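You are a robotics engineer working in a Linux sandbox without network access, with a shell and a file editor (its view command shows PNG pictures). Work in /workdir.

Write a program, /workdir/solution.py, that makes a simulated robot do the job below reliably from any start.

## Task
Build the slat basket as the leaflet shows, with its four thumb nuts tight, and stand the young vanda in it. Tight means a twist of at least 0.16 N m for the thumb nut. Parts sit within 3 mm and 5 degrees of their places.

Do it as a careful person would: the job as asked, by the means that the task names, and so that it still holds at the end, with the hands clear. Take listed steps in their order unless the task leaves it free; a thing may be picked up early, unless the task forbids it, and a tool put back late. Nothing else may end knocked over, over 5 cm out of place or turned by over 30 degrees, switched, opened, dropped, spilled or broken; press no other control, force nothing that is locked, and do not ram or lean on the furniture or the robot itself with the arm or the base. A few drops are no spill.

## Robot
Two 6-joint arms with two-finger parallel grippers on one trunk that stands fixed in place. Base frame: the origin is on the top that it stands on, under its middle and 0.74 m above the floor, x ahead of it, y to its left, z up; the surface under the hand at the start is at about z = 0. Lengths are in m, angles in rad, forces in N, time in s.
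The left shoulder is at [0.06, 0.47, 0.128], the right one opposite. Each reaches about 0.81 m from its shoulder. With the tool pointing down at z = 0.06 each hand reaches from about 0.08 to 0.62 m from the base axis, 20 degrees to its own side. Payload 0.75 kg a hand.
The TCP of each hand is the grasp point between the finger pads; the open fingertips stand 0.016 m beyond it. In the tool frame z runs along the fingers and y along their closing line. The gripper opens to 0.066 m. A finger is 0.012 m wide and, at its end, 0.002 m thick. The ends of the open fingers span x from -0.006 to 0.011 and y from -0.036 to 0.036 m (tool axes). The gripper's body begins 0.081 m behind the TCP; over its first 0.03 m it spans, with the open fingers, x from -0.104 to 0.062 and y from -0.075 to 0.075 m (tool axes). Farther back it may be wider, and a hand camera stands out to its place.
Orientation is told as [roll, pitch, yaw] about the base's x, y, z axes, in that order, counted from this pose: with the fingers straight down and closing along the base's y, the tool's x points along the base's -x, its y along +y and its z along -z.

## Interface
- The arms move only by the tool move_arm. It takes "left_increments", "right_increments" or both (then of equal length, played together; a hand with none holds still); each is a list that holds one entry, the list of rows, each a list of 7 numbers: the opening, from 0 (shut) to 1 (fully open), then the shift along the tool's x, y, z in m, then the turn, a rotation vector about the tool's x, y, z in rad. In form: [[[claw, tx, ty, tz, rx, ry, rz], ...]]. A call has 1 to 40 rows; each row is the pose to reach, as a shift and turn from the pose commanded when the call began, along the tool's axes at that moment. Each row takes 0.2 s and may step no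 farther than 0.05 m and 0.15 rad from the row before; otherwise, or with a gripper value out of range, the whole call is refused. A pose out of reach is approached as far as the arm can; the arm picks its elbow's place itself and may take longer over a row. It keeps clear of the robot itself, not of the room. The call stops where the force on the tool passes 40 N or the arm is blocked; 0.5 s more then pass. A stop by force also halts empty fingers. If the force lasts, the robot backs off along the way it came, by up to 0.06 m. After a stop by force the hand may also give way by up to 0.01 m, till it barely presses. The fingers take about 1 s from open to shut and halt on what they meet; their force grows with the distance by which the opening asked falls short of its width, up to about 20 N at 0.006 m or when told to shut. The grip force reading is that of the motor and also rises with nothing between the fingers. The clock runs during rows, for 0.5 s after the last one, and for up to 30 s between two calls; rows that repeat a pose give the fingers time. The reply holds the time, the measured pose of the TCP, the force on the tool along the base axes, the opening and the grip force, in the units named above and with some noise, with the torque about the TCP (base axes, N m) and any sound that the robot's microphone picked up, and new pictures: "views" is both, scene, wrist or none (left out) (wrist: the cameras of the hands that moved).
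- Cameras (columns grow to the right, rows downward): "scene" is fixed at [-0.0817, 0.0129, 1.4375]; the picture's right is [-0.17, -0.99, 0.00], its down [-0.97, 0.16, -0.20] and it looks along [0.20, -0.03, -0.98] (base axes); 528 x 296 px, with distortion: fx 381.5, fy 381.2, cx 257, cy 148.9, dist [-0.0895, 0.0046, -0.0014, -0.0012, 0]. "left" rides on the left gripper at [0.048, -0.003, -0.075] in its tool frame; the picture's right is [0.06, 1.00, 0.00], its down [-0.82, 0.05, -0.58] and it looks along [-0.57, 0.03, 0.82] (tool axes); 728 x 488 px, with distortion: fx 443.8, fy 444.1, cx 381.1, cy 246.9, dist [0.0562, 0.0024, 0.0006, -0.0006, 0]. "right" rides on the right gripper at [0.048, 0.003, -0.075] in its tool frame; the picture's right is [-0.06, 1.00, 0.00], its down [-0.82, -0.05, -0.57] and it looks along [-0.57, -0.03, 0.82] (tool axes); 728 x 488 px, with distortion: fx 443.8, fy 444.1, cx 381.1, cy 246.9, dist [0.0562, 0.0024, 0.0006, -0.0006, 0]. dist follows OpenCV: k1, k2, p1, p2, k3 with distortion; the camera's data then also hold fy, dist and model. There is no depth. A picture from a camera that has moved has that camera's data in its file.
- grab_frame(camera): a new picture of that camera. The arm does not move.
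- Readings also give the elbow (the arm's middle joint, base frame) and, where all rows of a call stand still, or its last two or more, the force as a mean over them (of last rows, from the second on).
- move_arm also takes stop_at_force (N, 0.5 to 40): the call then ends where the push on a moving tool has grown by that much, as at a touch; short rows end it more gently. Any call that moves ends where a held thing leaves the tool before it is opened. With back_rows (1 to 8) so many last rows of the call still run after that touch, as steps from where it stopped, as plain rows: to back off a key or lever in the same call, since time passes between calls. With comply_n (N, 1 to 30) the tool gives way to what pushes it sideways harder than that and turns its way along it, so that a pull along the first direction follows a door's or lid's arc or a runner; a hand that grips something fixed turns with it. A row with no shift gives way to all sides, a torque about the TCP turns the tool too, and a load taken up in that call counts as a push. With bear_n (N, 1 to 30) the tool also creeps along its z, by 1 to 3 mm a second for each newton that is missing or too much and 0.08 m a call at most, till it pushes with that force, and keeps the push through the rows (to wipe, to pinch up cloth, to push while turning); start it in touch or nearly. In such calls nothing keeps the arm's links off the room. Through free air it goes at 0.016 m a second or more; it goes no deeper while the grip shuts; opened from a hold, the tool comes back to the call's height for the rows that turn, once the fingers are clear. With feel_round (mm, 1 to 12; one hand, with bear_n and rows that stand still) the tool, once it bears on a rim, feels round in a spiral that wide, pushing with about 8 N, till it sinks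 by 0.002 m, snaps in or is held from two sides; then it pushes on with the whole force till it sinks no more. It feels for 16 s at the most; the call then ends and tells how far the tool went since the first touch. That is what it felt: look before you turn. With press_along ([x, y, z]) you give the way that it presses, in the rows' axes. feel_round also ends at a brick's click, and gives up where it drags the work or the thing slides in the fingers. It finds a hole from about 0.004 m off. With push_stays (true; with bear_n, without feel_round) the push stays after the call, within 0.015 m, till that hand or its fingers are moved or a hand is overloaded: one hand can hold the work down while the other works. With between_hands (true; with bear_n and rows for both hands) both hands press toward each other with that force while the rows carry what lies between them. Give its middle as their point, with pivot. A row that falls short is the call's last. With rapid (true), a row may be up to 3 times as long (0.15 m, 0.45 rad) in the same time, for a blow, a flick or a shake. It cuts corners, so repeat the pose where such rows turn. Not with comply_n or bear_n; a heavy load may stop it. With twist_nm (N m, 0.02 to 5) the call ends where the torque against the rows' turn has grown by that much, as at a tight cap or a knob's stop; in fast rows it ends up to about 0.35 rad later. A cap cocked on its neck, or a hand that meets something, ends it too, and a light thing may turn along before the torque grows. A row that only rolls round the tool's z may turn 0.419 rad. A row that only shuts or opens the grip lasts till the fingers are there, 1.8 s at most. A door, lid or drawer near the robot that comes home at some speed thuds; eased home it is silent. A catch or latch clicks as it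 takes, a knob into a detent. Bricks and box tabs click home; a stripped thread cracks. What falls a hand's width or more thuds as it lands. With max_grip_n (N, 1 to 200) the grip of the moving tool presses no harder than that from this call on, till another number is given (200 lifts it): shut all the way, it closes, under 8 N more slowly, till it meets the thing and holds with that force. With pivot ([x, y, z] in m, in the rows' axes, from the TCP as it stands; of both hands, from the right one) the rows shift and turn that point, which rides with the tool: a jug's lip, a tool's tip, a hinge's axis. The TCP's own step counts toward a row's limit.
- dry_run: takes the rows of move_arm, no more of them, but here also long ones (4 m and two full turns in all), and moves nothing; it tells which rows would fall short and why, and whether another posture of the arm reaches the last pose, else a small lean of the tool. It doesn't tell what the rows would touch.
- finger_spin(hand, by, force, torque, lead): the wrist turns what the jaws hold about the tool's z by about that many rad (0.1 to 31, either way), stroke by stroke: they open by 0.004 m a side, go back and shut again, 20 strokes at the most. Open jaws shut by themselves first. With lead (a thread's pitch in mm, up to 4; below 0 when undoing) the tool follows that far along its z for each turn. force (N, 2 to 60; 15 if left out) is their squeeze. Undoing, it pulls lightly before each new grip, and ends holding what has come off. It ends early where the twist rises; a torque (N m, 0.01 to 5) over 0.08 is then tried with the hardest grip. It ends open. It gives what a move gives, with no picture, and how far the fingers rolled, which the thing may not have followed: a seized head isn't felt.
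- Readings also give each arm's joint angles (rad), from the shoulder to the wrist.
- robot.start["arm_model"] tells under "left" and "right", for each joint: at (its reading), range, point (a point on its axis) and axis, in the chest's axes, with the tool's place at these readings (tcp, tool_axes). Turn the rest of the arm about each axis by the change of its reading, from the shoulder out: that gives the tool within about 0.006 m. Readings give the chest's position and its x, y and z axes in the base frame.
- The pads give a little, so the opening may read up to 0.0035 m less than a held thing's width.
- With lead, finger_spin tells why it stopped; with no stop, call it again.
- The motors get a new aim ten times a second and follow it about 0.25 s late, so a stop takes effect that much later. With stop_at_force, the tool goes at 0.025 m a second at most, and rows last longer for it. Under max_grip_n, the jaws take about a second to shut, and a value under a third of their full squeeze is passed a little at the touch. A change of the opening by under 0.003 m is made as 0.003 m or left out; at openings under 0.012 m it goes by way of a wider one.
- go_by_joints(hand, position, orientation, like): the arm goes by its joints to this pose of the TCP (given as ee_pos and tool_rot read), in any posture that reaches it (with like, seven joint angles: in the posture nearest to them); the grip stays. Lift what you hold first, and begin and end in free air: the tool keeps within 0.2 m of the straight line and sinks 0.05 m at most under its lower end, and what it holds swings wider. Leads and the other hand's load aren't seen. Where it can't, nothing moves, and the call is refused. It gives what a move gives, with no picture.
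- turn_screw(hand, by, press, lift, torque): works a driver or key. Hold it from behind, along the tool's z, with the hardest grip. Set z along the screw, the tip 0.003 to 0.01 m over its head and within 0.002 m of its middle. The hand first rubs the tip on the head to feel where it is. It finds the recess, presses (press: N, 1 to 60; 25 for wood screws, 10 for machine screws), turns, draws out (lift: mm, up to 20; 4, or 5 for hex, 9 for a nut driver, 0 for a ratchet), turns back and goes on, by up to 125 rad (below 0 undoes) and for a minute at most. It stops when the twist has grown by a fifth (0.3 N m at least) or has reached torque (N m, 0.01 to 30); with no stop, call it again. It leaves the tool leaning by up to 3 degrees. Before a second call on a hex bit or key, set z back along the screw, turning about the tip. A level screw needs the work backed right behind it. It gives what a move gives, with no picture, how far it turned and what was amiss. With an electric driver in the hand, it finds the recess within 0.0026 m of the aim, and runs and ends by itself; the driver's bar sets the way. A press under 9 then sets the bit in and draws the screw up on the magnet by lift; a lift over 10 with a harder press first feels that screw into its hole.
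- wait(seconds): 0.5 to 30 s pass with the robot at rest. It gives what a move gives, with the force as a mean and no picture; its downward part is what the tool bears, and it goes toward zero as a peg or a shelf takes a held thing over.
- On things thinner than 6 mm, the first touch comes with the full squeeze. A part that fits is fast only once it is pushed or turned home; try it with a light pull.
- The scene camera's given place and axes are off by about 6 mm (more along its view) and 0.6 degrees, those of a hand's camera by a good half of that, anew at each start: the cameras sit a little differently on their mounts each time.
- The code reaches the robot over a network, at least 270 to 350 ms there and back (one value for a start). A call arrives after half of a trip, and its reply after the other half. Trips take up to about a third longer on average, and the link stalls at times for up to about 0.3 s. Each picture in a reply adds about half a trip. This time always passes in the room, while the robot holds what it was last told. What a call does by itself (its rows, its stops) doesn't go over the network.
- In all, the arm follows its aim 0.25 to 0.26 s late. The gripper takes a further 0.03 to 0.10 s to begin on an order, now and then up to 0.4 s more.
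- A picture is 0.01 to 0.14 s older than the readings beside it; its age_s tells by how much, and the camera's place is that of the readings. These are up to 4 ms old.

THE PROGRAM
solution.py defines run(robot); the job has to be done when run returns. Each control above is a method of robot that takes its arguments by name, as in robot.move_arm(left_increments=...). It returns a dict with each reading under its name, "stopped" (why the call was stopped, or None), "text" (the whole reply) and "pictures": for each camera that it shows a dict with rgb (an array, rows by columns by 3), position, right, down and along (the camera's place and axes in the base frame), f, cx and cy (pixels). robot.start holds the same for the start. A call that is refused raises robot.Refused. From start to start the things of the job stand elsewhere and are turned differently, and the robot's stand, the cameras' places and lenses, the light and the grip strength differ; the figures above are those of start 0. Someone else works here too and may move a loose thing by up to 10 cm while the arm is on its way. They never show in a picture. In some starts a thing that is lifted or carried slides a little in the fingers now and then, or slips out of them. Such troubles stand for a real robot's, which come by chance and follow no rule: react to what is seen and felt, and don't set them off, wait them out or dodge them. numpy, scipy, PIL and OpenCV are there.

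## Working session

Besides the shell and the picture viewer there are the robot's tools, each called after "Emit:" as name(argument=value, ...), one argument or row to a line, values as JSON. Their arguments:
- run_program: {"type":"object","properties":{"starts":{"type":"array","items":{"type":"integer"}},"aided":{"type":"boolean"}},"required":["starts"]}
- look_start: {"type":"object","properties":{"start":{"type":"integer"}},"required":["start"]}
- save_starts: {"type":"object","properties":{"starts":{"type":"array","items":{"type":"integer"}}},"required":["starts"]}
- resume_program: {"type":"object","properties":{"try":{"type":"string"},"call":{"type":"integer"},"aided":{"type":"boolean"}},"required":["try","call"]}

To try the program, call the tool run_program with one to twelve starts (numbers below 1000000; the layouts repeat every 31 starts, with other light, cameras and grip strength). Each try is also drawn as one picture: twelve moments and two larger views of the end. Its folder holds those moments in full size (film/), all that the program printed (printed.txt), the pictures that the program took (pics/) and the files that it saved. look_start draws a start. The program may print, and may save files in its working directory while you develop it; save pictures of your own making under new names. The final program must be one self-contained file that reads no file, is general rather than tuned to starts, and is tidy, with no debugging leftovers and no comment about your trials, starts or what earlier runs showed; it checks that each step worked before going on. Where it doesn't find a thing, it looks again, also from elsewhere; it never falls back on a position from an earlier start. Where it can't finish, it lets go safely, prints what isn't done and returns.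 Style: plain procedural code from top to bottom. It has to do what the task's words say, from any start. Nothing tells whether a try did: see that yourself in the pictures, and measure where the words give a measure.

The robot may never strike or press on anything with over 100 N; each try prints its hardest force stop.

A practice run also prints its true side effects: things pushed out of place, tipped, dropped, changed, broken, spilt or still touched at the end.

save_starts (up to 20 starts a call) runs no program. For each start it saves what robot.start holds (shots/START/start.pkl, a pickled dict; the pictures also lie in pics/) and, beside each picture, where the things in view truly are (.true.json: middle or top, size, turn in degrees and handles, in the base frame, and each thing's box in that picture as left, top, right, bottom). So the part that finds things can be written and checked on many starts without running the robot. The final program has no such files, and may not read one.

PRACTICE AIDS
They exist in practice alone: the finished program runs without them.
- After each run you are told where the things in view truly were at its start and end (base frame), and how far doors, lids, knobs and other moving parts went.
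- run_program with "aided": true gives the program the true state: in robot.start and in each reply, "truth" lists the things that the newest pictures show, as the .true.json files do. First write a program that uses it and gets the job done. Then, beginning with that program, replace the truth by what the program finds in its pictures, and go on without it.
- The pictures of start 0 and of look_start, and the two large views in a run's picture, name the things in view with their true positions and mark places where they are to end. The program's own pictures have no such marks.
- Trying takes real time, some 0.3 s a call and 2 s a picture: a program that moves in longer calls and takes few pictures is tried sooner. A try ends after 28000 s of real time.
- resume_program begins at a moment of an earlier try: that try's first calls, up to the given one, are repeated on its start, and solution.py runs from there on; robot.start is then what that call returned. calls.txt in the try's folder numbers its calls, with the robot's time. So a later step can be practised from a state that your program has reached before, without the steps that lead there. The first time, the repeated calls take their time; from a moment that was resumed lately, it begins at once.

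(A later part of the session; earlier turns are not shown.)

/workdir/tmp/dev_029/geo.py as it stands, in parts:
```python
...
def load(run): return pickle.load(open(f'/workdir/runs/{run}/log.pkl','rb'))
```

```bash
cd /workdir; cat dev/m_plan.py dev/m_move.py
```

```text
from m_est import *

# ---------------------------------------------------------------- keeping clear: the hand as solids, the room as balls

TRAVEL_GAP, ABOVE_ALL, ROOM_HALF_WIDTH, SHELF_DEPTH = .02, .215, .69, .36
LEAFLET_HALF_WIDTH, LEAFLET_TALL, LEAFLET_LEAN = .213, .32, .42


def frustum(z0, first, z1, second):
    """Outward planes and corners of the solid between two rectangles (x from, x to, y from, y to), z0 > z1."""
    planes = [[0, 0, 1, -z0], [0, 0, -1, z1]]
    for k in range(4):
        slope = (second[k] - first[k]) / (z1 - z0)
        planes.append(np.array([k < 2, k >= 2, -slope, slope * z0 - first[k]]) * (-1, 1)[k % 2] / np.hypot(1, slope))
    return np.array(planes), np.array([[r[i], r[j], z] for z, r in ((z0, first), (z1, second)) for i in (0, 1) for j in (2, 3)])


def block(x0, x1, y0, y1, z0, z1):
    return frustum(z1, (x0, x1, y0, y1), z0, (x0, x1, y0, y1))


def moved_solid(solid, T):
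    return solid[0] @ inverse(T), carry(T, solid[1])


HAND_BODY = [block(-.021, .024, -.078, .078, -.102, -.073), block(.042, .065, -.012, .012, -.095, -.072), block(.02, .045, -.008, .008, -.092, -.08),
             block(-.112, -.035, -.028, .028, -.145, -.096), block(-.038, .038, -.038, .038, -.235, -.09)]
FINGER = [frustum(.0165, (-.003, .01, 0, .003), -.045, (-.027, .031, .002, .029)), block(-.027, .031, .002, .029, -.074, -.045)]
SOLIDS = {'pale': [block(-.075, .075, -.008, .008, 0, SLAT_TALL)], 'nut': [block(-.011, .011, -.011, .011, 0, NUT_TALL)],
          'strap': [block(-.075, .075, -.008, .008, 0, STRAP_TALL), block(-.027, .027, -.002, .002, 0, .061)],
          'vanda': [block(-.027, .027, -.027, .027, 0, .05), block(-.083, .083, -.016, .016, .115, .2)]}
SOLIDS['dark'] = SOLIDS['pale']


def hand_solids(opening, load=None):
    fingers = [moved_solid(part, np.diag([1., sign, 1, 1]) @ shift(y=opening / 2)) for part in FINGER for sign in (-1, 1)]
    return HAND_BODY + fingers + ([moved_solid(part, load.pose) for part in SOLIDS[load.kind]] if load else [])


def chain(a, b, radius, step=None):
    count = int(norm(np.subtract(b, a)) / (step or radius)) + 2
    return np.c_[np.linspace(a, b, count), np.full(count, radius)]


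def moved_balls(balls, T):
    return np.c_[carry(T, balls[:, :3]), balls[:, 3]]


SLAT_BALLS = chain((-.067, 0, .0055), (.067, 0, .0055), .009)
BALLS = {'pale': SLAT_BALLS, 'dark': SLAT_BALLS, 'nut': np.array([[0, 0, .002, .0135]]),
         'strap': np.vstack([chain((-.068, 0, -.005), (.068, 0, -.005), .01)] + [chain(a, b, .0025, .007) for a, b in zip(HOOP, HOOP[1:])]),
         'vanda': np.vstack([[[0, 0, .022, .031]], chain((0, 0, .05), (0, 0, .15), .0075)]
                            + [chain((0, 0, .128), (side * x, 0, z), .012) for x, z in ((.045, .142), (.05, .168), (.032, .185), (.01, .19)) for side in (-1, 1)]
                            + [chain((side * .045, 0, .142), (side * .072, 0, .142), .012) for side in (-1, 1)]),
         'base': np.vstack([moved_balls(SLAT_BALLS, shift(y=y)) for y in (-PITCH, PITCH)]
                           + [moved_balls(SLAT_BALLS, flat_pose(x, 0, np.pi / 2, SLAT_TALL)) for x in (-.029, 0, .029)]
                           + [chain((x, y, .016), (x, y, ROD_TOP - .0025), .0025, .007) for x, y in CORNERS])}
FIXTURES = np.vstack([[[0, 0, .02, .055], [-.005, 0, .07, .042]], chain((-.02, 0, .1), (-.05, 0, .7), .028)]
                     + [np.array([[0, 0, -.2, .232], [0, 0, .04, .066], [0, 0, .12, .06], [-.1, 0, 0, .06]]) + [*at[:2], 0, 0] for at in SHOULDER.values()])


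def leaflet_balls(T):
    edge = LEAFLET_HALF_WIDTH - .018
    rows = [chain((0, -edge, up), (0, edge, up), .02, .022) for up in np.linspace(.005, LEAFLET_TALL - .015, 15)]
    foot = [chain((.03, y, -.01), (.16, y, -.01), .02) for y in (-edge, edge)]
    return moved_balls(np.vstack([moved_balls(np.vstack(rows), turn(1, LEAFLET_LEAN) @ shift(x=.018)), *foot]), T)


def true_frames(job, side, q):
    return arm_frames(side, q + joint_errors(side, q, job.mean[ARM_SLOT[side]]))


def arm_balls(job, arm):
    shoulder, elbow, wrist, tcp = true_frames(job, arm.side, arm.q)
    hand = [chain((0, 0, 0), (0, 0, -.06), .035), chain((0, -.045, -.105), (0, .045, -.105), .04), chain((.04, 0, -.095), (-.075, 0, -.125), .04), chain((0, 0, -.14), (0, 0, -.2), .055)]
    return np.vstack([chain(shoulder[:3, 3], elbow[:3, 3], .055), chain(elbow[:3, 3], wrist[:3, 3], .05), moved_balls(np.vstack(hand), tcp)])


def other_arm(job, arm):
    return job.arms[SIDES[arm.side == 'left']]


def room_balls(job, skip=()):
    """Balls that fill everything standing on the table."""
    things = [thing for thing in job.things if not among(thing, skip)]
    balls = [FIXTURES, job.leaflet_balls] + [moved_balls(BALLS[thing.kind], pose_of(job, thing)) for thing in things]
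    if among(job.base, things):
        balls += [moved_balls(BALLS[kind], pose_of(job, job.base) @ seat) for kind, seat in job.placed]
    return np.vstack(balls)


def gap_to_segment(a, b, balls):
    way, offset = (b - a)[:, None], balls[:, :3] - a[:, None]
    along = np.clip((offset * way).sum(-1) / (way * way).sum(-1), 0, 1)
    return (norm(offset - along[..., None] * way) - balls[:, 3]).min(1, initial=1.)


def clearance(job, side, q, solids, balls, floor=0.):
    """For each row of joints, the least distance of the hand's solids and the arm from the balls, the table and the walls."""
    if np.size(q) > 6 * 200:
        return np.concatenate([clearance(job, side, q[k:k + 200], solids, balls, floor) for k in range(0, len(q), 200)])
    shoulder, elbow, wrist, tcp = true_frames(job, side, np.atleast_2d(q))
    planes, corners = np.array([solid[0] for solid in solids], np.float32), carry(tcp, np.vstack([solid[1] for solid in solids]))
    low, high = corners.min((0, 1)) - .04, corners.max((0, 1)) + .04
    near = balls[((balls[:, :3] + balls[:, 3:] > low) & (balls[:, :3] - balls[:, 3:] < high)).all(1)]
    local = carry(inverse(tcp), near[:, :3]).astype(np.float32)
    beyond = [np.maximum(*[local @ planes[:, j, :3].T + planes[:, j, 3] for j in (k, k + 1)]) for k in (0, 2, 4)]
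    depth = np.sqrt(sum(np.maximum(b, 0) ** 2 for b in beyond)) + np.minimum(np.max(beyond, 0), 0)
    tall = balls[(balls[:, 2] + balls[:, 3] > .07) & (norm(balls[:, :2] - SHOULDER[side][:2]) > .01)]
    room = carry(inverse(job.room), corners)
    return np.min([(depth - near[:, 3:]).min((1, 2), initial=.04), corners[..., 2].min(1) - floor,
                   ROOM_HALF_WIDTH - np.abs(room[..., 1]).max(1), SHELF_DEPTH - room[..., 0].max(1),
                   gap_to_segment(shoulder[:, :3, 3], elbow[:, :3, 3], tall) - .06, gap_to_segment(elbow[:, :3, 3], wrist[:, :3, 3], tall) - .04], 0)


def dense_path(side, path, step=.012):
    rows = [path[:1]]
    for a, b in zip(path, path[1:]):
        rows.append(np.linspace(a, b, int(np.abs(b - a) @ [.45, .45, .3, .2, .2, .1] / step) + 2)[1:])
    return np.vstack(rows)


def keeps_clear(job, trip, path):
    """Whether a joint path keeps the travel gap, less only near the trip's ends."""
    q = dense_path(trip.side, np.vstack(path))
    if own_room(q).min() < trip.own_room:
        return False
    need = np.minimum(TRAVEL_GAP, (trip.gaps + .15 * norm(forward(trip.side, q)[:, None, :3, 3] - trip.tips)).min(1))
    return all((clearance(job, trip.side, q[k::4], trip.solids, trip.balls, trip.floor) >= need[k::4]).all() for k in range(min(4, len(q))))


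def way_out(job, trip, q):
    """Joints from which the hand can come straight down, or in along its fingers, to q."""
    T = forward(trip.side, q)
    outs = solve_joints(trip.side, np.array([pose for d in (.11, .07, .04) for pose in (shift(z=d) @ T, T @ shift(z=-d))]))
    return next((out for out in [*outs, q - [0, .15, 0, 0, 0, 0]] if joint_room(out) > .03 and keeps_clear(job, trip, [q, out])), q)


def route(job, arm, goal, floor=0.):
    """Joint waypoints to the goal; None where there is no way."""
    ends = np.array([arm.q, goal])
    trip = Record(side=arm.side, solids=hand_solids(max(arm.opening, arm.width), arm.load), floor=floor, tips=forward(arm.side, ends)[:, :3, 3],
                  balls=np.vstack([room_balls(job), arm_balls(job, other_arm(job, arm))]))
    trip.gaps, trip.own_room = clearance(job, arm.side, ends, trip.solids, trip.balls, floor) - .0015, min(.025, own_room(ends).min() - .002)
    for count in (150, 500) if np.isfinite(goal).all() else ():
        first, last = ends if count < 500 else [way_out(job, trip, q) for q in ends]
        lifts = job.dice.normal([0, -.3, 0, 0, 0, 0], [.15, .25, .3, .1, .1, .2], (count, 2, 6)) * np.linspace(.15, 1.4, count)[:, None, None]
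        lifts[..., 4] -= lifts[..., 1] + lifts[..., 2]
        vias = first + np.sort(np.clip(job.dice.uniform(-.3, 1.3, (count, 2, 1)), 0, 1), 1) * (last - first) + lifts
        for via in [vias[0, :0]] + [via[k % 3 == 1:2 - (k % 3 == 2)] for k, via in enumerate(vias) if joint_room(via).min() > .03]:
            if keeps_clear(job, trip, [first, via, last]):
                return np.vstack([first, via, last, goal])
    return None


def blocked_sight(job, eye, points, skip=()):
    """Which points lie behind something tall."""
    balls = room_balls(job, skip)
    return gap_to_segment(np.broadcast_to(eye, points.shape), points, balls[balls[:, 2] + balls[:, 3] > .04]) < .004
from m_plan import *

# ---------------------------------------------------------------- moving an arm

START_SAG = np.array([0., -.012, -.008, 0., 0., 0.])
START_PLAY = np.array([.0025, .012, .009, .003, .004, .004])


def new_arm(side):
    return Record(side=side, q=None, command=None, edge=np.zeros(6), sag=START_SAG.copy(), play=START_PLAY.copy(),
                  opening=FULL_OPEN, width=FULL_OPEN, load=None, parked=False, view=None, barred=[])


def take_readings(job, reply):
    for arm in job.arms.values():
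        arm.q = solve_joints(arm.side, read_pose(reply, arm.side))
        arm.width, arm.angles = reply[arm.side + '_grip_width'], list(reply[arm.side + '_joint angles'])
        arm.force, arm.moment = np.array(reply[arm.side + '_force']), np.array(reply[arm.side + '_moment'])
        if arm.side in reply.get('pictures', {}):
            arm.view = hand_view(job, reply, arm.side)
    return reply


def send_rows(job, arm, commands, openings=None, **options):
    """Sends joint commands, one for each row, as increments of the tool; tells why the call ended early, if it did."""
    origin = inverse(forward(arm.side, arm.command))
    openings = openings or [arm.opening] * len(commands)
    rows = [[opening / FULL_OPEN, *map(float, pose_twist(origin @ T))] for opening, T in zip(openings, forward(arm.side, np.array(commands)))]
    arm.command, arm.parked = commands[-1], False
    try:
        reply = take_readings(job, job.robot.move_arm(**options, **{arm.side + '_increments': [rows]}))
    except job.robot.Refused as refusal:
        return str(refusal)
    if 'out of reach' in reply['text']:
        arm.barred.append(arm.q)
        return 'out of reach'
    return reply['stopped']


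def play_rows(job, arm, commands, openings=None, **options):
    """Plays the commands; a stop leaves both arms commanded to where they are."""
    stopped = send_rows(job, arm, commands, openings, **options)
    if stopped:
        log('STOPPED', stopped, 'M', arm.moment * 100, 'lead', (arm.command - arm.q) * 1000, own_room(arm.command), [l for l in job.robot.last['text'].split('\n') if 'sound' in l or 'heard' in l or 'out of' in l])  #D
        for each in (arm, other_arm(job, arm)):
            fix_command(job, each, each.q)
    return stopped


def fix_command(job, arm, q):
    """A short move by joints makes the commanded pose known exactly; where it is refused, the hand first rises and unfolds a little."""
    for _ in range(5):
        arm.command, arm.edge = q + arm.sag, np.zeros(6)
        T = forward(arm.side, arm.command)
        rpy = Rotation.from_matrix((T @ DOWN)[:3, :3]).as_euler('xyz')
        try:
            take_readings(job, job.robot.go_by_joints(hand=arm.side, position=T[:3, 3].tolist(), orientation=rpy.tolist(), like=arm.angles))
            return
        except job.robot.Refused:
            log('FIX REFUSED')  #D
            send_rows(job, arm, [arm.command + [0, -.015, -.03, 0, .045, 0]] * 2, views='none')
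            q = arm.q


def spaced(side, path, step):
    """Resamples a joint path into rows no longer than step, easing in and out."""
    fine = np.vstack([np.linspace(a, b, 12, endpoint=False) for a, b in zip(path, path[1:])] + [path[-1]])
    T = forward(side, fine)
    spin = Rotation.from_matrix((inverse(T[:-1]) @ T[1:])[:, :3, :3]).magnitude()
    length = np.r_[0, np.cumsum(np.maximum(norm(np.diff(T[:, :3, 3], axis=0)) / step, spin / min(.105, 4 * step)) + 1e-9)]
    count = int(length[-1] + 1.9) if length[-1] > .5 else 1
    pace = np.ones(count)
    pace[[0, -1]] = .5
    marks = np.cumsum(pace) / pace.sum() * length[-1]
    return np.stack([np.interp(marks, length, fine[:, j]) for j in range(6)], 1)


def follow(job, arm, path, step=.032, look=False, free=True, **options):
    """Takes the arm's readings along a joint path, leading each joint by its friction."""
    rows = spaced(arm.side, np.vstack([arm.q, path]), step)
    parts = np.array_split(rows, (len(rows) + 33) // 34)
    for part in parts:
        last = part is parts[-1]
        commands, before, begin = [], arm.q, arm.q
        for q in part:
            arm.edge = np.clip(arm.edge + (q - before) / .0006, -1, 1)
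            commands.append(q + arm.sag + arm.edge * arm.play)
            before = q
        commands = [(arm.command + commands[0]) / 2] * int(np.abs(commands[0] - arm.command).sum() > .14) + commands
        if play_rows(job, arm, commands + commands[-1:] * (last + (last and look)), views='wrist' if look and last else 'none', **options):
            return False
        if norm((forward(arm.side, arm.q) - forward(arm.side, part[-1]))[:3, 3]) > .03:
            log('SHORT', (arm.q - part[-1]) * 1000, part[-1], arm.force)  #D
            arm.barred.append(part[-1])
            fix_command(job, arm, arm.q)
            return False
        if free and last:
            miss = np.clip(part[-1] - arm.q, -.02, .02) * (np.abs(arm.edge) == 1)
            arm.sag += .5 * miss
            arm.play = np.clip(arm.play + .12 * miss * arm.edge * (np.abs(part[-1] - begin) > .004), .5 * START_PLAY, 2 * START_PLAY)
    return True


def nudge(job, arm, change, rows=1, eased=False):
    """Changes only some joints. Eased, the lead over their friction is then taken back, so that they don't creep on when shaken."""
    edge = np.where(change == 0, arm.edge, np.sign(change))
    taken_up = arm.command + (edge - arm.edge) * arm.play
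    commands, arm.edge = list(np.linspace(taken_up, taken_up + change, rows + 1)[1:]), edge * (not eased)
    ending = commands[-1:] * 3 + [commands[-1] - edge * arm.play] if eased else commands[-1:]
    return not play_rows(job, arm, commands + ending, views='none')


def set_opening(job, arm, opening):
    arm.opening = opening
    if play_rows(job, arm, [arm.command] * 2, views='none'):
        play_rows(job, arm, [arm.command] * 2, views='none')


def relax(job, arm):
    """Takes the command back to where the arm is, so that it no longer bears on what it touches."""
    arm.edge = np.zeros(6)
    play_rows(job, arm, list(np.linspace(arm.command, arm.q + arm.sag, 4)[1:]), views='none')


def take_picture(job, arm):
    play_rows(job, arm, [arm.command], views='wrist')


def tool_pose(job, arm):
    return true_pose(job, arm.side, arm.q)


def straight(job, arm, T, step=.012, **options):
    """Moves the tool along a straight line to the true pose T."""
    now = tool_pose(job, arm)
    spin = pose_twist(inverse(now) @ T)[3:]
    poses = np.array([shift(*(s * (T - now)[:3, 3])) @ now @ twist_pose(np.r_[0, 0, 0, s * spin]) for s in np.linspace(0, 1, 7)[1:]])
    path = joints_for(job, arm.side, poses)
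    path = path[np.isfinite(path).all(1)]
    return len(path) > 0 and follow(job, arm, path, step, **options)


def travel(job, arm, goal, look=False, floor=0., opening=None):
    arm.opening = opening or arm.opening
    path = route(job, arm, goal, floor)
    if path is None:  #D
        log('NO ROUTE', arm.side, goal)  #D
    return path is not None and follow(job, arm, path, look=look)


def park(job, arm):
    for _ in range(3):
        arm.parked = arm.parked or travel(job, arm, park_joints(arm.side), floor=ABOVE_ALL * (not job.surveyed))


def park_joints(side):
    return solve_joints(side, hand_pose(.3, .36 if side == 'left' else -.36, .33, 0, -.2))
```

```bash
cd /workdir; cat dev/m_kin.py dev/m_est.py
```

```text
import cv2
import numpy as np
from types import SimpleNamespace as Record
from scipy.linalg import block_diag
from scipy.spatial.transform import Rotation
from dbg import log, checkpoint, picture  #D

SIDES = ('left', 'right')
SHOULDER = {'left': np.array([.06, .47, .128]), 'right': np.array([.06, -.47, .128])}
UPPER_ARM, ELBOW_LEAD, FOREARM, HAND = np.hypot(.0596, .3), np.arctan2(.0596, .3), .3, .1997
JOINT_LOW = np.array([-2.9, -1.6, .22, -2.0, .3, -2.95])
JOINT_HIGH = np.array([2.9, 1.17, 3.0, 2.0, 2.11, 2.95])
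DOWN = np.diag([-1., 1., -1., 1.])
FINGERTIP, FULL_OPEN = .016, .066
HAND_REACH = np.array([[x, side * y, z, r] for x, y, z, r in ((0, .04, -.026, .039), (-.12, .038, -.123, .007), (0, .037, -.083, .065)) for side in (-1, 1)])


# ---------------------------------------------------------------- poses

def turn(axis, angle):
    """Homogeneous rotation about x (0), y (1) or z (2); angle may be an array."""
    angle = np.asarray(angle, float)
    i, j = (axis + 1) % 3, (axis + 2) % 3
    T = np.zeros(angle.shape + (4, 4))
    T[..., axis, axis] = T[..., 3, 3] = 1
    T[..., i, i] = T[..., j, j] = np.cos(angle)
    T[..., j, i] = np.sin(angle)
    T[..., i, j] = -np.sin(angle)
    return T


def shift(x=0., y=0., z=0.):
    x, y, z = np.broadcast_arrays(x, y, z)
    T = np.zeros(x.shape + (4, 4)) + np.eye(4)
    T[..., :3, 3] = np.stack([x, y, z], -1)
    return T


def flat_pose(x, y, yaw, z=0.):
    return shift(x, y, z) @ turn(2, yaw)


def twist_pose(v):
    T = shift(*v[:3])
    T[:3, :3] = cv2.Rodrigues(np.array(v[3:6], float))[0]
    return T


def pose_twist(T):
    return np.r_[T[:3, 3], Rotation.from_matrix(T[:3, :3]).as_rotvec()]


def inverse(T):
    return np.linalg.inv(T)


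def carry(T, points):
    return np.asarray(points) @ np.swapaxes(T[..., :3, :3], -1, -2) + T[..., None, :3, 3]


def yaw_of(T):
    return np.arctan2(T[..., 1, 0], T[..., 0, 0])


def both_ways(T):
    return T @ turn(2, [0, np.pi])


def wrap(angle, period=2 * np.pi):
    return (angle + period / 2) % period - period / 2


def norm(v):
    return np.linalg.norm(v, axis=-1)


# ---------------------------------------------------------------- arm geometry

def arm_frames(side, q):
    """Frames at the shoulder, the elbow, the wrist and the TCP."""
    q = np.asarray(q)
    shoulder = shift(*SHOULDER[side]) @ turn(2, q[..., 0]) @ turn(1, q[..., 1])
    elbow = shoulder @ shift(.0596, 0, .3) @ turn(1, q[..., 2])
    wrist = elbow @ shift(z=FOREARM) @ turn(2, q[..., 3]) @ turn(1, q[..., 4])
    return shoulder, elbow, wrist, wrist @ turn(2, q[..., 5]) @ shift(z=HAND)


def forward(side, q):
    return arm_frames(side, q)[3]


def solve_joints(side, T):
    """Elbow-up joint angles for TCP poses; nan where the arm is too short."""
    w = T[..., :3, 3] - HAND * T[..., :3, 2] - SHOULDER[side]
    reach, q1 = norm(w), np.arctan2(w[..., 1], w[..., 0])
    cosine = (reach ** 2 - UPPER_ARM ** 2 - FOREARM ** 2) / (2 * UPPER_ARM * FOREARM)
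    bend = np.where(np.abs(cosine) < 1, np.arccos(np.clip(cosine, -1, 1)), np.nan)
    upper = np.arctan2(norm(w[..., :2]), w[..., 2]) - np.arctan2(FOREARM * np.sin(bend), UPPER_ARM + FOREARM * np.cos(bend))
    R = turn(1, -upper - bend) @ turn(2, -q1) @ T
    return np.stack([q1, upper - ELBOW_LEAD, bend + ELBOW_LEAD, np.arctan2(R[..., 1, 2], R[..., 0, 2]),
                     np.arctan2(norm(R[..., :2, 2]), R[..., 2, 2]), np.arctan2(R[..., 2, 1], -R[..., 2, 0])], -1)


def own_room(q):
    """How far the hand is from where the robot stops it short of the arm's own foot and upper arm."""
    _, elbow, _, tcp = arm_frames('left', q)
    centres, upper = carry(tcp, HAND_REACH[:, :3]) - SHOULDER['left'], elbow[..., None, :3, 3] - SHOULDER['left']
    along = np.clip((centres * upper).sum(-1, keepdims=True) / UPPER_ARM ** 2, 0, 1)
    return (np.minimum(norm(centres + [0, 0, .099]) - .101, norm(centres - along * upper) - .031) - HAND_REACH[:, 3]).min(-1)


def joint_room(q):
    """How far the joints are from the limits that the program keeps; the elbow is kept bent, and the hand off the arm's foot."""
    low = JOINT_LOW + [0, 0, ELBOW_LEAD, 0, 0, 0]
    return np.nan_to_num(np.minimum(np.minimum(q - low, JOINT_HIGH - q).min(-1), 9 * own_room(q)), nan=-1.)


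def read_pose(reply, side):
    T = shift(*reply[side + '_ee_pos'])
    T[:3, :3] = Rotation.from_euler('xyz', reply[side + '_tool_rot']).as_matrix()
    return T @ DOWN


def hand_pose(x, y, z, yaw, lean=0., sway=0.):
    """Fingers down, the camera looking towards yaw; lean tips the fingers that way."""
    return flat_pose(x, y, yaw, z) @ turn(1, -np.asarray(lean)) @ turn(0, sway) @ DOWN
from m_shape import *

# ---------------------------------------------------------------- what is known: the arms' errors and the things' places
# One Gaussian holds, for each arm, six joint offsets, four flex gains and the camera's mount, then x, y and yaw of each thing.

ARM_SPREAD = np.array([.02, .02, .02, .03, .04, .04] + [.02, .02, .05, .05] + [.002, .002, .004, .005, .005, .005])
ARM_SLOT = {'left': slice(0, 16), 'right': slice(16, 32)}
SLOTS = 48
PICTURE_SPREAD = np.diag(np.array([.0003] * 3 + [.0012] * 3) ** 2)
FIT_SPREAD = np.diag(np.array([.00015] * 3 + [.01, .003, .001]) ** 2)


def new_belief():
    return np.zeros(32 + 3 * SLOTS), np.diag(np.r_[ARM_SPREAD, ARM_SPREAD, np.ones(3 * SLOTS)] ** 2)


def gravity_loads(side, q):
    """Rough gravity torques on the second to the fifth joint."""
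    shoulder, elbow, wrist, tcp = arm_frames(side, q)
    masses = [elbow[..., :3, 3], wrist[..., :3, 3], (wrist[..., :3, 3] + tcp[..., :3, 3]) / 2]
    joints = [(shoulder, 1, masses), (elbow, 1, masses[1:]), (elbow @ shift(z=FOREARM), 2, masses[2:]), (wrist, 1, masses[2:])]
    return np.stack([sum((np.cross(m - T[..., :3, 3], [0, 0, -1]) * T[..., :3, axis]).sum(-1) for m in loads) / len(loads) for T, axis, loads in joints], -1)


def joint_errors(side, q, errors):
    flex = gravity_loads(side, q) * errors[..., 6:10]
    return errors[..., :6] + np.concatenate([0 * flex[..., :1], flex, 0 * flex[..., :1]], -1)


def true_pose(job, side, q):
    return forward(side, q + joint_errors(side, q, job.mean[ARM_SLOT[side]]))


def joints_for(job, side, T):
    """The joint readings at which the TCP truly has the pose T."""
    q = solve_joints(side, T)
    return q - joint_errors(side, q, job.mean[ARM_SLOT[side]])


def camera_mount(side, errors):
    return MOUNT[side] @ twist_pose(errors[10:])


def camera_pose(view, errors):
    return forward(view.side, view.q + joint_errors(view.side, view.q, errors)) @ camera_mount(view.side, errors)


def camera_of(job, view):
    return view.camera if view.side == 'scene' else camera_pose(view, job.mean[ARM_SLOT[view.side]])


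def adjoint(T):
    A = np.zeros((6, 6))
    A[:3, :3] = A[3:, 3:] = T[:3, :3]
    A[:3, 3:] = np.cross(T[:3, 3], T[:3, :3].T).T
    return A


def camera_motion(job, view):
    """The camera's pose and its twist, in its own frame, for a change of each entry of the belief."""
    errors = job.mean[ARM_SLOT[view.side]]
    camera = camera_pose(view, errors)
    J = np.zeros((6, len(job.mean)))
    J[:, ARM_SLOT[view.side]] = np.array([pose_twist(inverse(camera) @ camera_pose(view, errors + d)) for d in np.eye(16) * 1e-6]).T * 1e6
    return camera, J


def pose_of(job, thing):
    return flat_pose(*job.mean[thing.slot]) @ thing.lie


def put_thing(job, thing, T, spread=.02):
    """Forgets where the thing was and takes it to be near T; only a stray keeps the height and the tilt of T."""
    job.mean[thing.slot] = T[0, 3], T[1, 3], yaw_of(T)
    job.cover[thing.slot, :] = job.cover[:, thing.slot] = 0
    job.cover[thing.slot, thing.slot] = np.diag([spread, spread, 10 * spread]) ** 2
    thing.lie = inverse(flat_pose(*job.mean[thing.slot])) @ T if thing.stray else np.eye(4)


def add_thing(job, kind, T, stray=False):
    taken = [thing.slot.start for thing in job.things]
    first = next(k for k in range(32, len(job.mean), 3) if k not in taken)
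    job.things.append(Record(kind=kind, slot=slice(first, first + 3), stray=stray, seen=0, missed=0, tries=0))
    job.things[-1].name, job.names = job.names, job.names + 1  #D
    put_thing(job, job.things[-1], T)
    return job.things[-1]


def among(thing, things):
    return any(thing is other for other in things)


def drop_thing(job, thing):
    job.last_place[thing.kind] = pose_of(job, thing)[:2, 3]
    job.things = [other for other in job.things if other is not thing]


def expected(job, camera, motion, thing):
    """The thing's pose in the camera's frame, how it depends on the belief and on the picture's own error, and its covariance."""
    B = pose_of(job, thing)
    T = inverse(camera) @ B
    A = adjoint(inverse(T))
    J = -A @ motion
    J[:2, thing.slot.start:thing.slot.start + 2] = B[:2, :2].T
    J[5, thing.slot.start + 2] = 1
    return T, J, A, J @ job.cover @ J.T + A @ PICTURE_SPREAD @ A.T + FIT_SPREAD


def absorb(job, J, miss, noise):
    PJ = job.cover @ J.T
    gain = np.linalg.solve(J @ PJ + noise, PJ.T).T
    job.mean += gain @ miss
    job.cover -= gain @ PJ.T
    job.cover = (job.cover + job.cover.T) / 2


def surprise(fit, T, spread):
    miss = fit.offset - pose_twist(inverse(fit.T) @ T)
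    return miss, miss @ np.linalg.solve(spread + fit.cover, miss)


def learn(job, view, sightings):
    """Updates the belief from the things fitted in one picture; a thing far from where it was expected has been moved."""
    camera, motion = camera_motion(job, view)
    rows = []
    for thing, fit in sightings:
        for _ in range(2):
            T, J, A, spread = expected(job, camera, motion, thing)
            miss, size = surprise(fit, T, spread)
            if size < 30:
                rows.append((J, miss, A, fit.cover + FIT_SPREAD))
                break
            put_thing(job, thing, camera @ fit.T)
        thing.seen, thing.missed = thing.seen + 1, 0
    if rows:
        J, miss, A, noise = zip(*rows)
        absorb(job, np.vstack(J), np.concatenate(miss), block_diag(*noise) + np.vstack(A) @ PICTURE_SPREAD @ np.vstack(A).T)


def learn_mount(job, view):
    """The fingers' outline tells how the camera sits on the hand."""
    slot = np.arange(len(job.mean))[ARM_SLOT[view.side]][10:]
    mount = MOUNT[view.side] @ twist_pose(job.mean[slot])
    A = adjoint(mount)
    bare = Record(**{**vars(view), 'masked': np.zeros_like(view.masked)})
    fit = fit_edges(bare, finger_shape(view.width), inverse(mount), A @ np.diag(ARM_SPREAD[10:] ** 2) @ A.T, reach=36)
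    if fit and fit.support > .8:
        J = np.zeros((6, len(job.mean)))
        J[:, slot] = -A
        absorb(job, J, surprise(fit, inverse(mount), np.eye(6))[0], 2 * fit.cover + np.diag([.0003] * 3 + [.006] * 3) ** 2)
        return True
    return False


def hand_view(job, reply, side):
    view = plain_view(reply['pictures'][side])
    view.side, view.q, view.width = side, solve_joints(side, read_pose(reply, side)), reply[side + '_grip_width']
    hide_fingers(job, view)
    return view


def hide_fingers(job, view):
    view.masked = finger_mask(view, camera_mount(view.side, job.mean[ARM_SLOT[view.side]]), view.width)


def scene_view(picture):
    view = plain_view(picture)
    view.side, view.camera = 'scene', given_camera(picture)
    return view
```

```bash
cd /workdir; cat dev/m_nut.py; cat tmp/ed.py; cat dev/exp.py
```

```text
from m_rods import *

# ---------------------------------------------------------------- bringing the basket within reach of upright hands

STACK_TOP = 7 * SLAT_TALL - .0005
NUT_SEATS = [shift(x, y, STACK_TOP + STRAP_TALL) for x, y in CORNERS[::-1]]


def handy_shift(job):
    """The short slide of the basket that best lets an upright hand reach each rod."""
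    x, y = (a.ravel() for a in np.mgrid[-.04:.041:.005, -.04:.041:.005])
    slides = shift(x, y)[np.hypot(x, y) < .042]
    bases = slides @ pose_of(job, job.base)
    tools = bases[:, None, None] @ shift(z=.026) @ np.array([both_ways(seat) for seat in NUT_SEATS]) @ grips_for('nut')[0]
    room = np.max([joint_room(joints_for(job, side, tools)).max(2) for side in SIDES], 0).min(1)
    others, own = room_balls(job, [job.base]), BALLS['base'][::2]
    gap = np.array([(norm(carry(T, own[:, :3])[:, None] - others[:, :3]) - others[:, 3]).min() for T in bases])
    length = norm(slides[:, :2, 3])
    return slides[np.argmax(np.where((gap > .016) | (length < .001), np.minimum(room, .22) - 2 * length - .03 * (length > .001), -9))]


def slide_basket(job):
    """Draws the basket along by one of its top slats, if a rod is out of reach."""
    slide, (grips, extra), plans = handy_shift(job), grips_for('pale'), []
    log('slide', slide[:2, 3] * 1000)  #D
    if norm(slide[:2, 3]) < .001:
        return True
    for arm in job.arms.values():
        for way in np.vstack([both_ways(seat) for _, seat in job.placed[-2:]]):
            poses = pose_of(job, job.base) @ way @ grips
            cost = strain(job, arm, poses, (0, HOVER), .029) + strain(job, arm, slide @ poses, (0, HOVER), .029, [job.base]) + extra
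            plans.append((cost.min(), arm, way @ grips[np.argmin(cost)]))
    cost, arm, grip = min(plans, key=lambda plan: plan[0])
    if not np.isfinite(cost) or not check_basket(job, arm):
        return False
    if not travel(job, arm, joints_for(job, arm.side, shift(z=HOVER) @ pose_of(job, job.base) @ grip), opening=.029):
        return False
    if lower_to(job, arm, pose_of(job, job.base) @ grip):
        set_opening(job, arm, 0.)
        before = tool_pose(job, arm)
        if arm.width > .012:
            straight(job, arm, slide @ before, .004, free=False)
            put_thing(job, job.base, shift(*(tool_pose(job, arm) - before)[:2, 3]) @ pose_of(job, job.base), .002)
    set_opening(job, arm, OPENING['pale'])
    straight(job, arm, shift(z=HOVER) @ tool_pose(job, arm), .02)
    return check_basket(job, arm)


# ---------------------------------------------------------------- holding the basket still with the other hand

PRESS_SPOTS = np.array([(x, y, STACK_TOP - SLAT_TALL) for x in (-PITCH, PITCH) for y in (-.025, 0, .025)]
                       + [(x, y, STACK_TOP + STRAP_TALL) for x in (-.041, .041) for y in (-PITCH, PITCH)])
SHUT_TIP = np.array([[x, y, FINGERTIP] for x in (-.0014, .0085) for y in (-.002, .002)])
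STIFFNESS = np.array([180, 180, 180, 40, 40, 10])


def plan_press(job, arm, turner, seat):
    """A pose in the base's frame with the shut fingertips on the basket, far from the nut and clear of the hand that turns it."""
    count, base = 8000, pose_of(job, job.base)
    spots = np.vstack([PRESS_SPOTS] + [place[:3, 3] + [0, 0, NUT_TALL] for kind, place in job.placed if kind == 'nut'])
    lever = norm(spots[:, :2] - seat[:2, 3])
    spot = job.dice.choice(np.flatnonzero(lever > .085), count)
    poses = hand_pose(0., 0., 0., *job.dice.uniform([-np.pi, -1, -.9], [np.pi, 1, .9], (count, 3)).T)
    tips = carry(poses, SHUT_TIP)
    poses[:, :3, 3] = spots[spot] - tips[np.arange(count), tips[..., 2].argmin(1)]
    swept = np.vstack([arm_balls(job, Record(side=turner.side, q=turner.q + [0, 0, 0, 0, 0, roll])) for roll in (-STROKE, 0, STROKE)])
    cost = strain(job, arm, base @ poses, (.006, .03), 0., more_balls=swept) + 2 * np.arccos(-poses[:, 2, 2]) - 10 * lever[spot]
    able = np.isfinite(cost)
    if not able.any():
        return None
    gap = clearance(job, arm.side, joints_for(job, arm.side, base @ poses[able]), hand_solids(0.), swept)
    cost[able] += 100 * np.maximum(.035 - gap, 0)
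    k = np.argmin(cost)  #D
    log('press plan', arm.side, cost[k], able.sum(), 'spot', spots[spot[k]] * 1000, 'axis', poses[k, :3, 2], 'gap', gap[np.argmin(cost[able])] * 1000)  #D
    return poses[np.argmin(cost)]


def press_basket(job, arm, spot, force):
    """Sets the shut fingertips on the basket and bears straight down."""
    T = pose_of(job, job.base) @ spot
    if not travel(job, arm, joints_for(job, arm.side, shift(z=.03) @ T), opening=.0001) or not lower_to(job, arm, shift(z=-.001) @ T):
        return False
    tip = shift(z=FINGERTIP)
    lever = np.array([(forward(arm.side, arm.q + d) @ tip - forward(arm.side, arm.q) @ tip)[2, 3] for d in np.eye(6) * 1e-4]) * 1e4
    before, f0, c0 = arm.q, arm.force, arm.command  #D
    nudge(job, arm, -force * lever / STIFFNESS, 4)
    log('pressed', 'lever', lever * 1000, 'cmd', (arm.command - c0) * 1000, 'got', (arm.q - before) * 1000, 'F', f0, arm.force, 'tip', (forward(arm.side, arm.q) @ tip - forward(arm.side, before) @ tip)[:3, 3] * 1000)  #D
    return True


# ---------------------------------------------------------------- screwing a nut on

NUT_OPEN, NUT_SHUT = .029, .013
TIGHT_TWIST = .19      # the least 0.16 N m and a margin
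TWIST_PER_RAD = .35    # how fast the twist grows once the nut bears on the strap


def roll(job, arm, q6, views='none'):
    """Works the fingers, then turns the last joint alone to q6."""
    change = q6 - arm.command[5]
    commands = [arm.command + [0, 0, 0, 0, 0, change * share] for share in np.linspace(0, 1, int(abs(change) / .416) + 2)]
    return not play_rows(job, arm, commands, views=views)


def three_strokes(job, arm):
    """Shuts and turns, opens and turns back, and ends shut at the end of the third stroke."""
    forth = 2 * STROKE * np.array([0, .25, .5, .75, 1, 1])
    turned, arm.opening = np.tile(np.r_[forth, forth[-1] - forth], 3)[:-7], NUT_SHUT
    return not play_rows(job, arm, [arm.command + [0, 0, 0, 0, 0, angle] for angle in turned], 3 * (6 * [NUT_SHUT] + 6 * [NUT_OPEN]), views='none')


def twist_felt(arm):
    """The twist on the last joint, from the motor's torque and from how far the joint lags."""
    return (arm.moment[2] + .9 * STIFFNESS[5] * (arm.command[5] - arm.q[5])) / 2


def centre_on_nut(job, arm, seat, slack):
    """Trims the wrist and the shoulder till the nut in the latest picture is between the open fingers; gives its place, None if that fails."""
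    for _ in range(7):
        mount, tool = camera_mount(arm.side, job.mean[ARM_SLOT[arm.side]]), tool_pose(job, arm)
        start = inverse(tool @ mount) @ shift(*carry(tool, NUT_IN_HAND[None])[0])
        fit = search_fit(arm.view, NUT, start, body_spread(.003, .003, .003, .004, .004, .004), 14, .8)
        if not fit or fit.support < .6:
            picture('nonut', arm.view.rgb)  #D
            log('NO NUT', fit and fit.support)  #D
            return None
        place = (tool @ mount @ fit.T)[:3, 3]
        miss = (mount @ fit.T)[:3, 3] - NUT_IN_HAND - [0, 0, .001 - .6 * np.clip(place[2] - seat[2, 3] - .001, 0, .004)]
        log('  centre', miss * 1000, fit.support, 'nut', (inverse(pose_of(job, job.base)) @ tool @ mount @ fit.T)[:3, 3] * 1000, 'z', tool[2, 3] * 1000)  #D
        off = np.abs(miss) / [slack, .0025, .0017]
        joints = [3, 4] * int(off[:2].max() > 1) + [1] * int(off[2] > 1)
        if joints:
            J = np.array([carry(inverse(forward(arm.side, arm.q)) @ forward(arm.side, arm.q + d), NUT_IN_HAND[None])[0] - NUT_IN_HAND for d in np.eye(6) * 1e-4]) * 1e4
            change = np.zeros(6)
            change[joints] = np.linalg.lstsq(J[joints].T, np.clip(miss * np.where(off > 1, .7, .2), -.003, .003), rcond=None)[0]
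            nudge(job, arm, change, eased=True)
        if off.max() < 1.6:
            return place
        take_picture(job, arm)
    return None


def felt_stroke(job, arm, end, friction, most):
    """One stroke, in ever shorter steps as the twist grows; gives the twists felt and whether three steps in a row met the full twist."""
    arm.opening, felt = NUT_SHUT, []
    while arm.command[5] < end - .03:
        step = STROKE if most < .055 else max(.07, (TIGHT_TWIST - .04 - most) / TWIST_PER_RAD)
        if not roll(job, arm, min(arm.command[5] + step, end)) or arm.width < NUT_SHUT + .005:
            log('OFF NUT', arm.width * 1000)  #D
            break
        felt.append(twist_felt(arm) - friction)
        most = max(most, felt[-1])
        if len(felt) > 2 and min(felt[-3:]) > TIGHT_TWIST - .035 and np.mean(felt[-3:]) > TIGHT_TWIST:
            return felt, True
    return felt, False


def run_down(job, arm, seat, trail):
    """Spins the nut down and tight, noting its places in trail. Where the fingers slip round it first, two slips at the full twist will do.
    It ends where the basket is no longer held or the fingers catch on the strap, and leaves them as they are where they have lost the nut."""
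    middle, frictions, most, slips, tight = arm.q[5], [.06], 0., 0, False
    for _ in range(36):
        arm.opening = NUT_OPEN
        if tight or not roll(job, arm, middle - STROKE, 'wrist') or arm.width > NUT_OPEN + .0018 or other_arm(job, arm).force[2] < 9:
            break
        place = centre_on_nut(job, arm, seat, .002 if len(frictions) < 9 else .0013)
        if place is None:
            return False
        trail.append(place)
        if len(frictions) < 9 and place[2] > seat[2, 3] + .0012 and frictions[-1] < np.median(frictions) + .08:
            three_strokes(job, arm)
            frictions.append(twist_felt(arm))
            log('strokes', frictions[-1] * 100, 'w', arm.width * 1000, 'F', other_arm(job, arm).force)  #D
        else:
            frictions += [np.median(frictions)] * (9 - len(frictions))
            felt, tight = felt_stroke(job, arm, middle + STROKE, np.median(frictions), most)
            log('stroke', tight, np.median(frictions) * 100, np.array(felt) * 100, 'w', arm.width * 1000, 'F', other_arm(job, arm).force)  #D
            most = max(felt, default=0.)
            slips += sum(twist > TIGHT_TWIST - .025 for twist in felt) > 1
            tight = tight or slips > 1
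        if arm.width < NUT_SHUT + .005:
            return False
        if arm.width > GRIP_WIDTH['nut'] + .001:
            tight = False
            break
    arm.opening = NUT_OPEN
    roll(job, arm, middle)
    return tight


def follow_basket(job, before, after):
    """Moves the basket's known pose as two of its points have moved."""
    (x0, y0, _), (x1, y1, _) = before[1] - before[0], after[1] - after[0]
    move = shift(*np.mean(after, 0)[:2]) @ turn(2, np.arctan2(y1, x1) - np.arctan2(y0, x0)) @ shift(*-np.mean(before, 0)[:2])
    log('basket followed', (move @ pose_of(job, job.base) - pose_of(job, job.base))[:2, 3] * 1000, np.degrees(yaw_of(move)))  #D
    put_thing(job, job.base, move @ pose_of(job, job.base), .002)


def tighten(job, arm, seat, force):
    """Turns the nut between the fingers tight while the other hand holds the basket; both hands then rise."""
    holder, tight, trail = other_arm(job, arm), False, []
    for _ in range(4):
        spot = plan_press(job, holder, arm, seat)
        pressing = spot is not None and press_basket(job, holder, spot, force)
        if pressing:
            tip = tool_pose(job, holder) @ [0, 0, FINGERTIP, 1]
            tight = run_down(job, arm, seat, trail)
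            if trail:
                follow_basket(job, [tip[:3], trail[0]], [(tool_pose(job, holder) @ [0, 0, FINGERTIP, 1])[:3], trail[-1]])
        if tool_pose(job, holder)[2, 3] < ABOVE_ALL:
            relax(job, holder)
            straight(job, holder, shift(z=.04) @ tool_pose(job, holder), .008, free=False)
        if pressing:
            break
    else:
        set_opening(job, arm, NUT_OPEN)
    straight(job, arm, shift(z=.03) @ tool_pose(job, arm))
    base_may_have_moved(job, .002)
    return tight


def set_nut(job, plan):
    """Screws the held nut on, and goes back to it as long as it is on its rod and not tight."""
    arm, seat = plan.arm, plan.seat
    if not engage(job, arm, seat, .007):
        return False
    job.last_place['nut'], arm.load = tool_pose(job, arm)[:2, 3], None
    for force in np.linspace(10, 14, 5):
        relax(job, arm)
        tight = tighten(job, arm, seat, force)
        T = find_on_rods(job, arm, 'nut', seat)
        log('NUT', tight, T is not None and (T - seat)[:3, 3] * 1000)  #D
        if tight and (T is None or on_seat('nut', T, seat)):
            return True
        if T is None:
            return False
        grip = pose_of(job, job.base) @ shift(z=max(T[2, 3] - seat[2, 3], .003)) @ seat @ plan.grip
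        if not travel(job, arm, joints_for(job, arm.side, shift(z=.024) @ grip), opening=NUT_OPEN + .004) or not lower_to(job, arm, grip):
            break
    job.stuck = True
    return False


# ---------------------------------------------------------------- standing the vanda in the basket

def stand_vanda(job, arm, seat):
    """Stands the held vanda on the basket's floor and measures it there; gives its entry and the grip that it was let go with."""
    lower_to(job, arm, shift(z=-.001) @ pose_of(job, job.base) @ seat @ inverse(arm.load.pose))
    q = arm.q
    let_go(job, arm)
    vanda = add_thing(job, 'vanda', pose_of(job, job.base) @ seat, stray=True)
    T = gauge_vanda(job, pose_of(job, vanda))
    if T is None:
        drop_thing(job, vanda)
        return None, None
    put_thing(job, vanda, T)
    return vanda, inverse(T) @ true_pose(job, arm.side, q)


def set_vanda(job, plan):
    """Lowers the held vanda between the hoops, and takes it up again as it was let go till it stands in the middle."""
    arm = plan.arm
    T = pose_of(job, job.base) @ plan.seat @ inverse(arm.load.pose)
    if not travel(job, arm, joints_for(job, arm.side, shift(z=.095) @ T)) or not straight(job, arm, shift(z=HOVER) @ T):
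        return False
    while still_held(job, arm):
        seat = min(both_ways(plan.seat), key=lambda way: abs(yaw_of(inverse(pose_of(job, job.base) @ way) @ tool_pose(job, arm) @ arm.load.pose)))
        vanda, grip = stand_vanda(job, arm, seat)
        if vanda is None:
            break
        miss = inverse(pose_of(job, job.base) @ seat) @ pose_of(job, vanda)
        log('VANDA', miss[:2, 3] * 1000, np.degrees(wrap(yaw_of(miss), np.pi)))  #D
        job.vanda_tries += 1
        if miss[2, 2] < .99:
            break
        if max(norm(miss[:2, 3]) / .003, abs(wrap(yaw_of(miss), np.pi)) / np.radians(5)) < .55 + .03 * job.vanda_tries:
            drop_thing(job, vanda)
            return True
        if job.vanda_tries > 9 or not take(job, Record(arm=arm, thing=vanda, end=np.eye(4), grip=grip, rest=np.eye(4))):
            break
    return False
def sub(f,a,b):
    s=open(f).read(); assert s.count(a)==1,(f,a,s.count(a)); open(f,'w').write(s.replace(a,b))
def between(f,a,b,new):
    s=open(f).read(); i=s.index(a); j=s.index(b,i) if b else len(s); open(f,'w').write(s[:i]+new+s[j:])
F,L,P,N,J,M,R,PL,E,SH=['/workdir/dev/m_%s.py'%n for n in 'find look part nut job move rods plan est shape'.split()]
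from m_job import *
import dbg,m_job,m_nut,glob,os
from rec import Rec
def where(robot):
    """finds the checkpoint whose time matches"""
    for f in sorted(glob.glob(f'/workdir/runs/0*_start*/dbg.txt')):
        for l in open(f):
            w=l.split()
            if len(w)>3 and w[2]=='CHECKPOINT' and abs(float(w[1][:-1])-robot.start['t'])<.6:
                j=pickle.load(open(glob.glob(os.path.dirname(f)+f'/job_{int(w[0]):04d}_*.pkl')[0],'rb'))
                if all(np.abs(a.q-solve_joints(s,read_pose(robot.start,s))).max()<.03 for s,a in j.arms.items()): return f.split('/')[-2],int(w[0])
import pickle
def resumed(robot):
    job=dbg.resume(robot,*where(robot)); take_readings(job,job.robot.start)
    return job
def finish(job):
    build(job)
    for arm in job.arms.values(): put_aside(job,arm); park(job,arm)
def run(robot):
    if robot.start['t']>1: finish(resumed(robot))
    else:
        robot=Rec(robot); dbg.S['robot']=robot; m_job.run(robot)
```

```bash
cd /workdir; grep -n "STOPPED\|out of" runs/029_start44/dbg.txt | cut -c1-420 | head -20; python3 - <<'E'
import pickle
s=pickle.load(open('/workdir/shots/0/start.pkl','rb'))
for side in ('left','right'):
    m=s['arm_model'][side]
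    print(side, m.keys() if isinstance(m,dict) else type(m))
    for j in m['joints']: print(j)
E
```

```text
358:296 756s STOPPED out of reach M [-6. 18.  3.] lead [  2.  -17.   -7.2  -0.3   2.3 389.1] 0.17 ['left hand out of reach, approached as far as the arm can: row 5 (row 5: joint 6 at its end (1 is at the shoulder); short by 0.001 m and 0.384 rad)']
371:319 812s STOPPED out of reach M [-12.  -1.   3.] lead [  0.6 -10.6  -6.8  -0.5   4.4 357.1] 0.17 ['left hand out of reach, approached as far as the arm can: row 5 (row 5: joint 6 at its end (1 is at the shoulder); short by 0.001 m and 0.349 rad)']
384:341 862s STOPPED out of reach M [-24. -16.   6.] lead [  2.7 -14.1  -5.9  -0.7   0.4 360.1] 0.17 ['left hand out of reach, approached as far as the arm can: row 5 (row 5: joint 6 at its end (1 is at the shoulder); short by 0.001 m and 0.349 rad)']
397:364 920s STOPPED out of reach M [14. 31.  2.] lead [  0.9 -15.1  -5.6  -3.7  -1.5 334.9] 0.17 ['left hand out of reach, approached as far as the arm can: row 5 (row 5: joint 6 at its end (1 is at the shoulder); short by 0.001 m and 0.332 rad)']
411:388 973s STOPPED out of reach M [ 4. 14.  5.] lead [  1.7 -14.4  -4.5  -3.2  -1.3 317.5] 0.17 ['left hand out of reach, approached as far as the arm can: row 5 (row 5: joint 6 at its end (1 is at the shoulder); short by 0.001 m and 0.314 rad)']
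left dict_keys(['at', 'range', 'point', 'axis', 'slides', 'tcp', 'tool_axes'])Traceback (most recent call last):
  File "<stdin>", line 6, in <module>
KeyError: 'joints'
```

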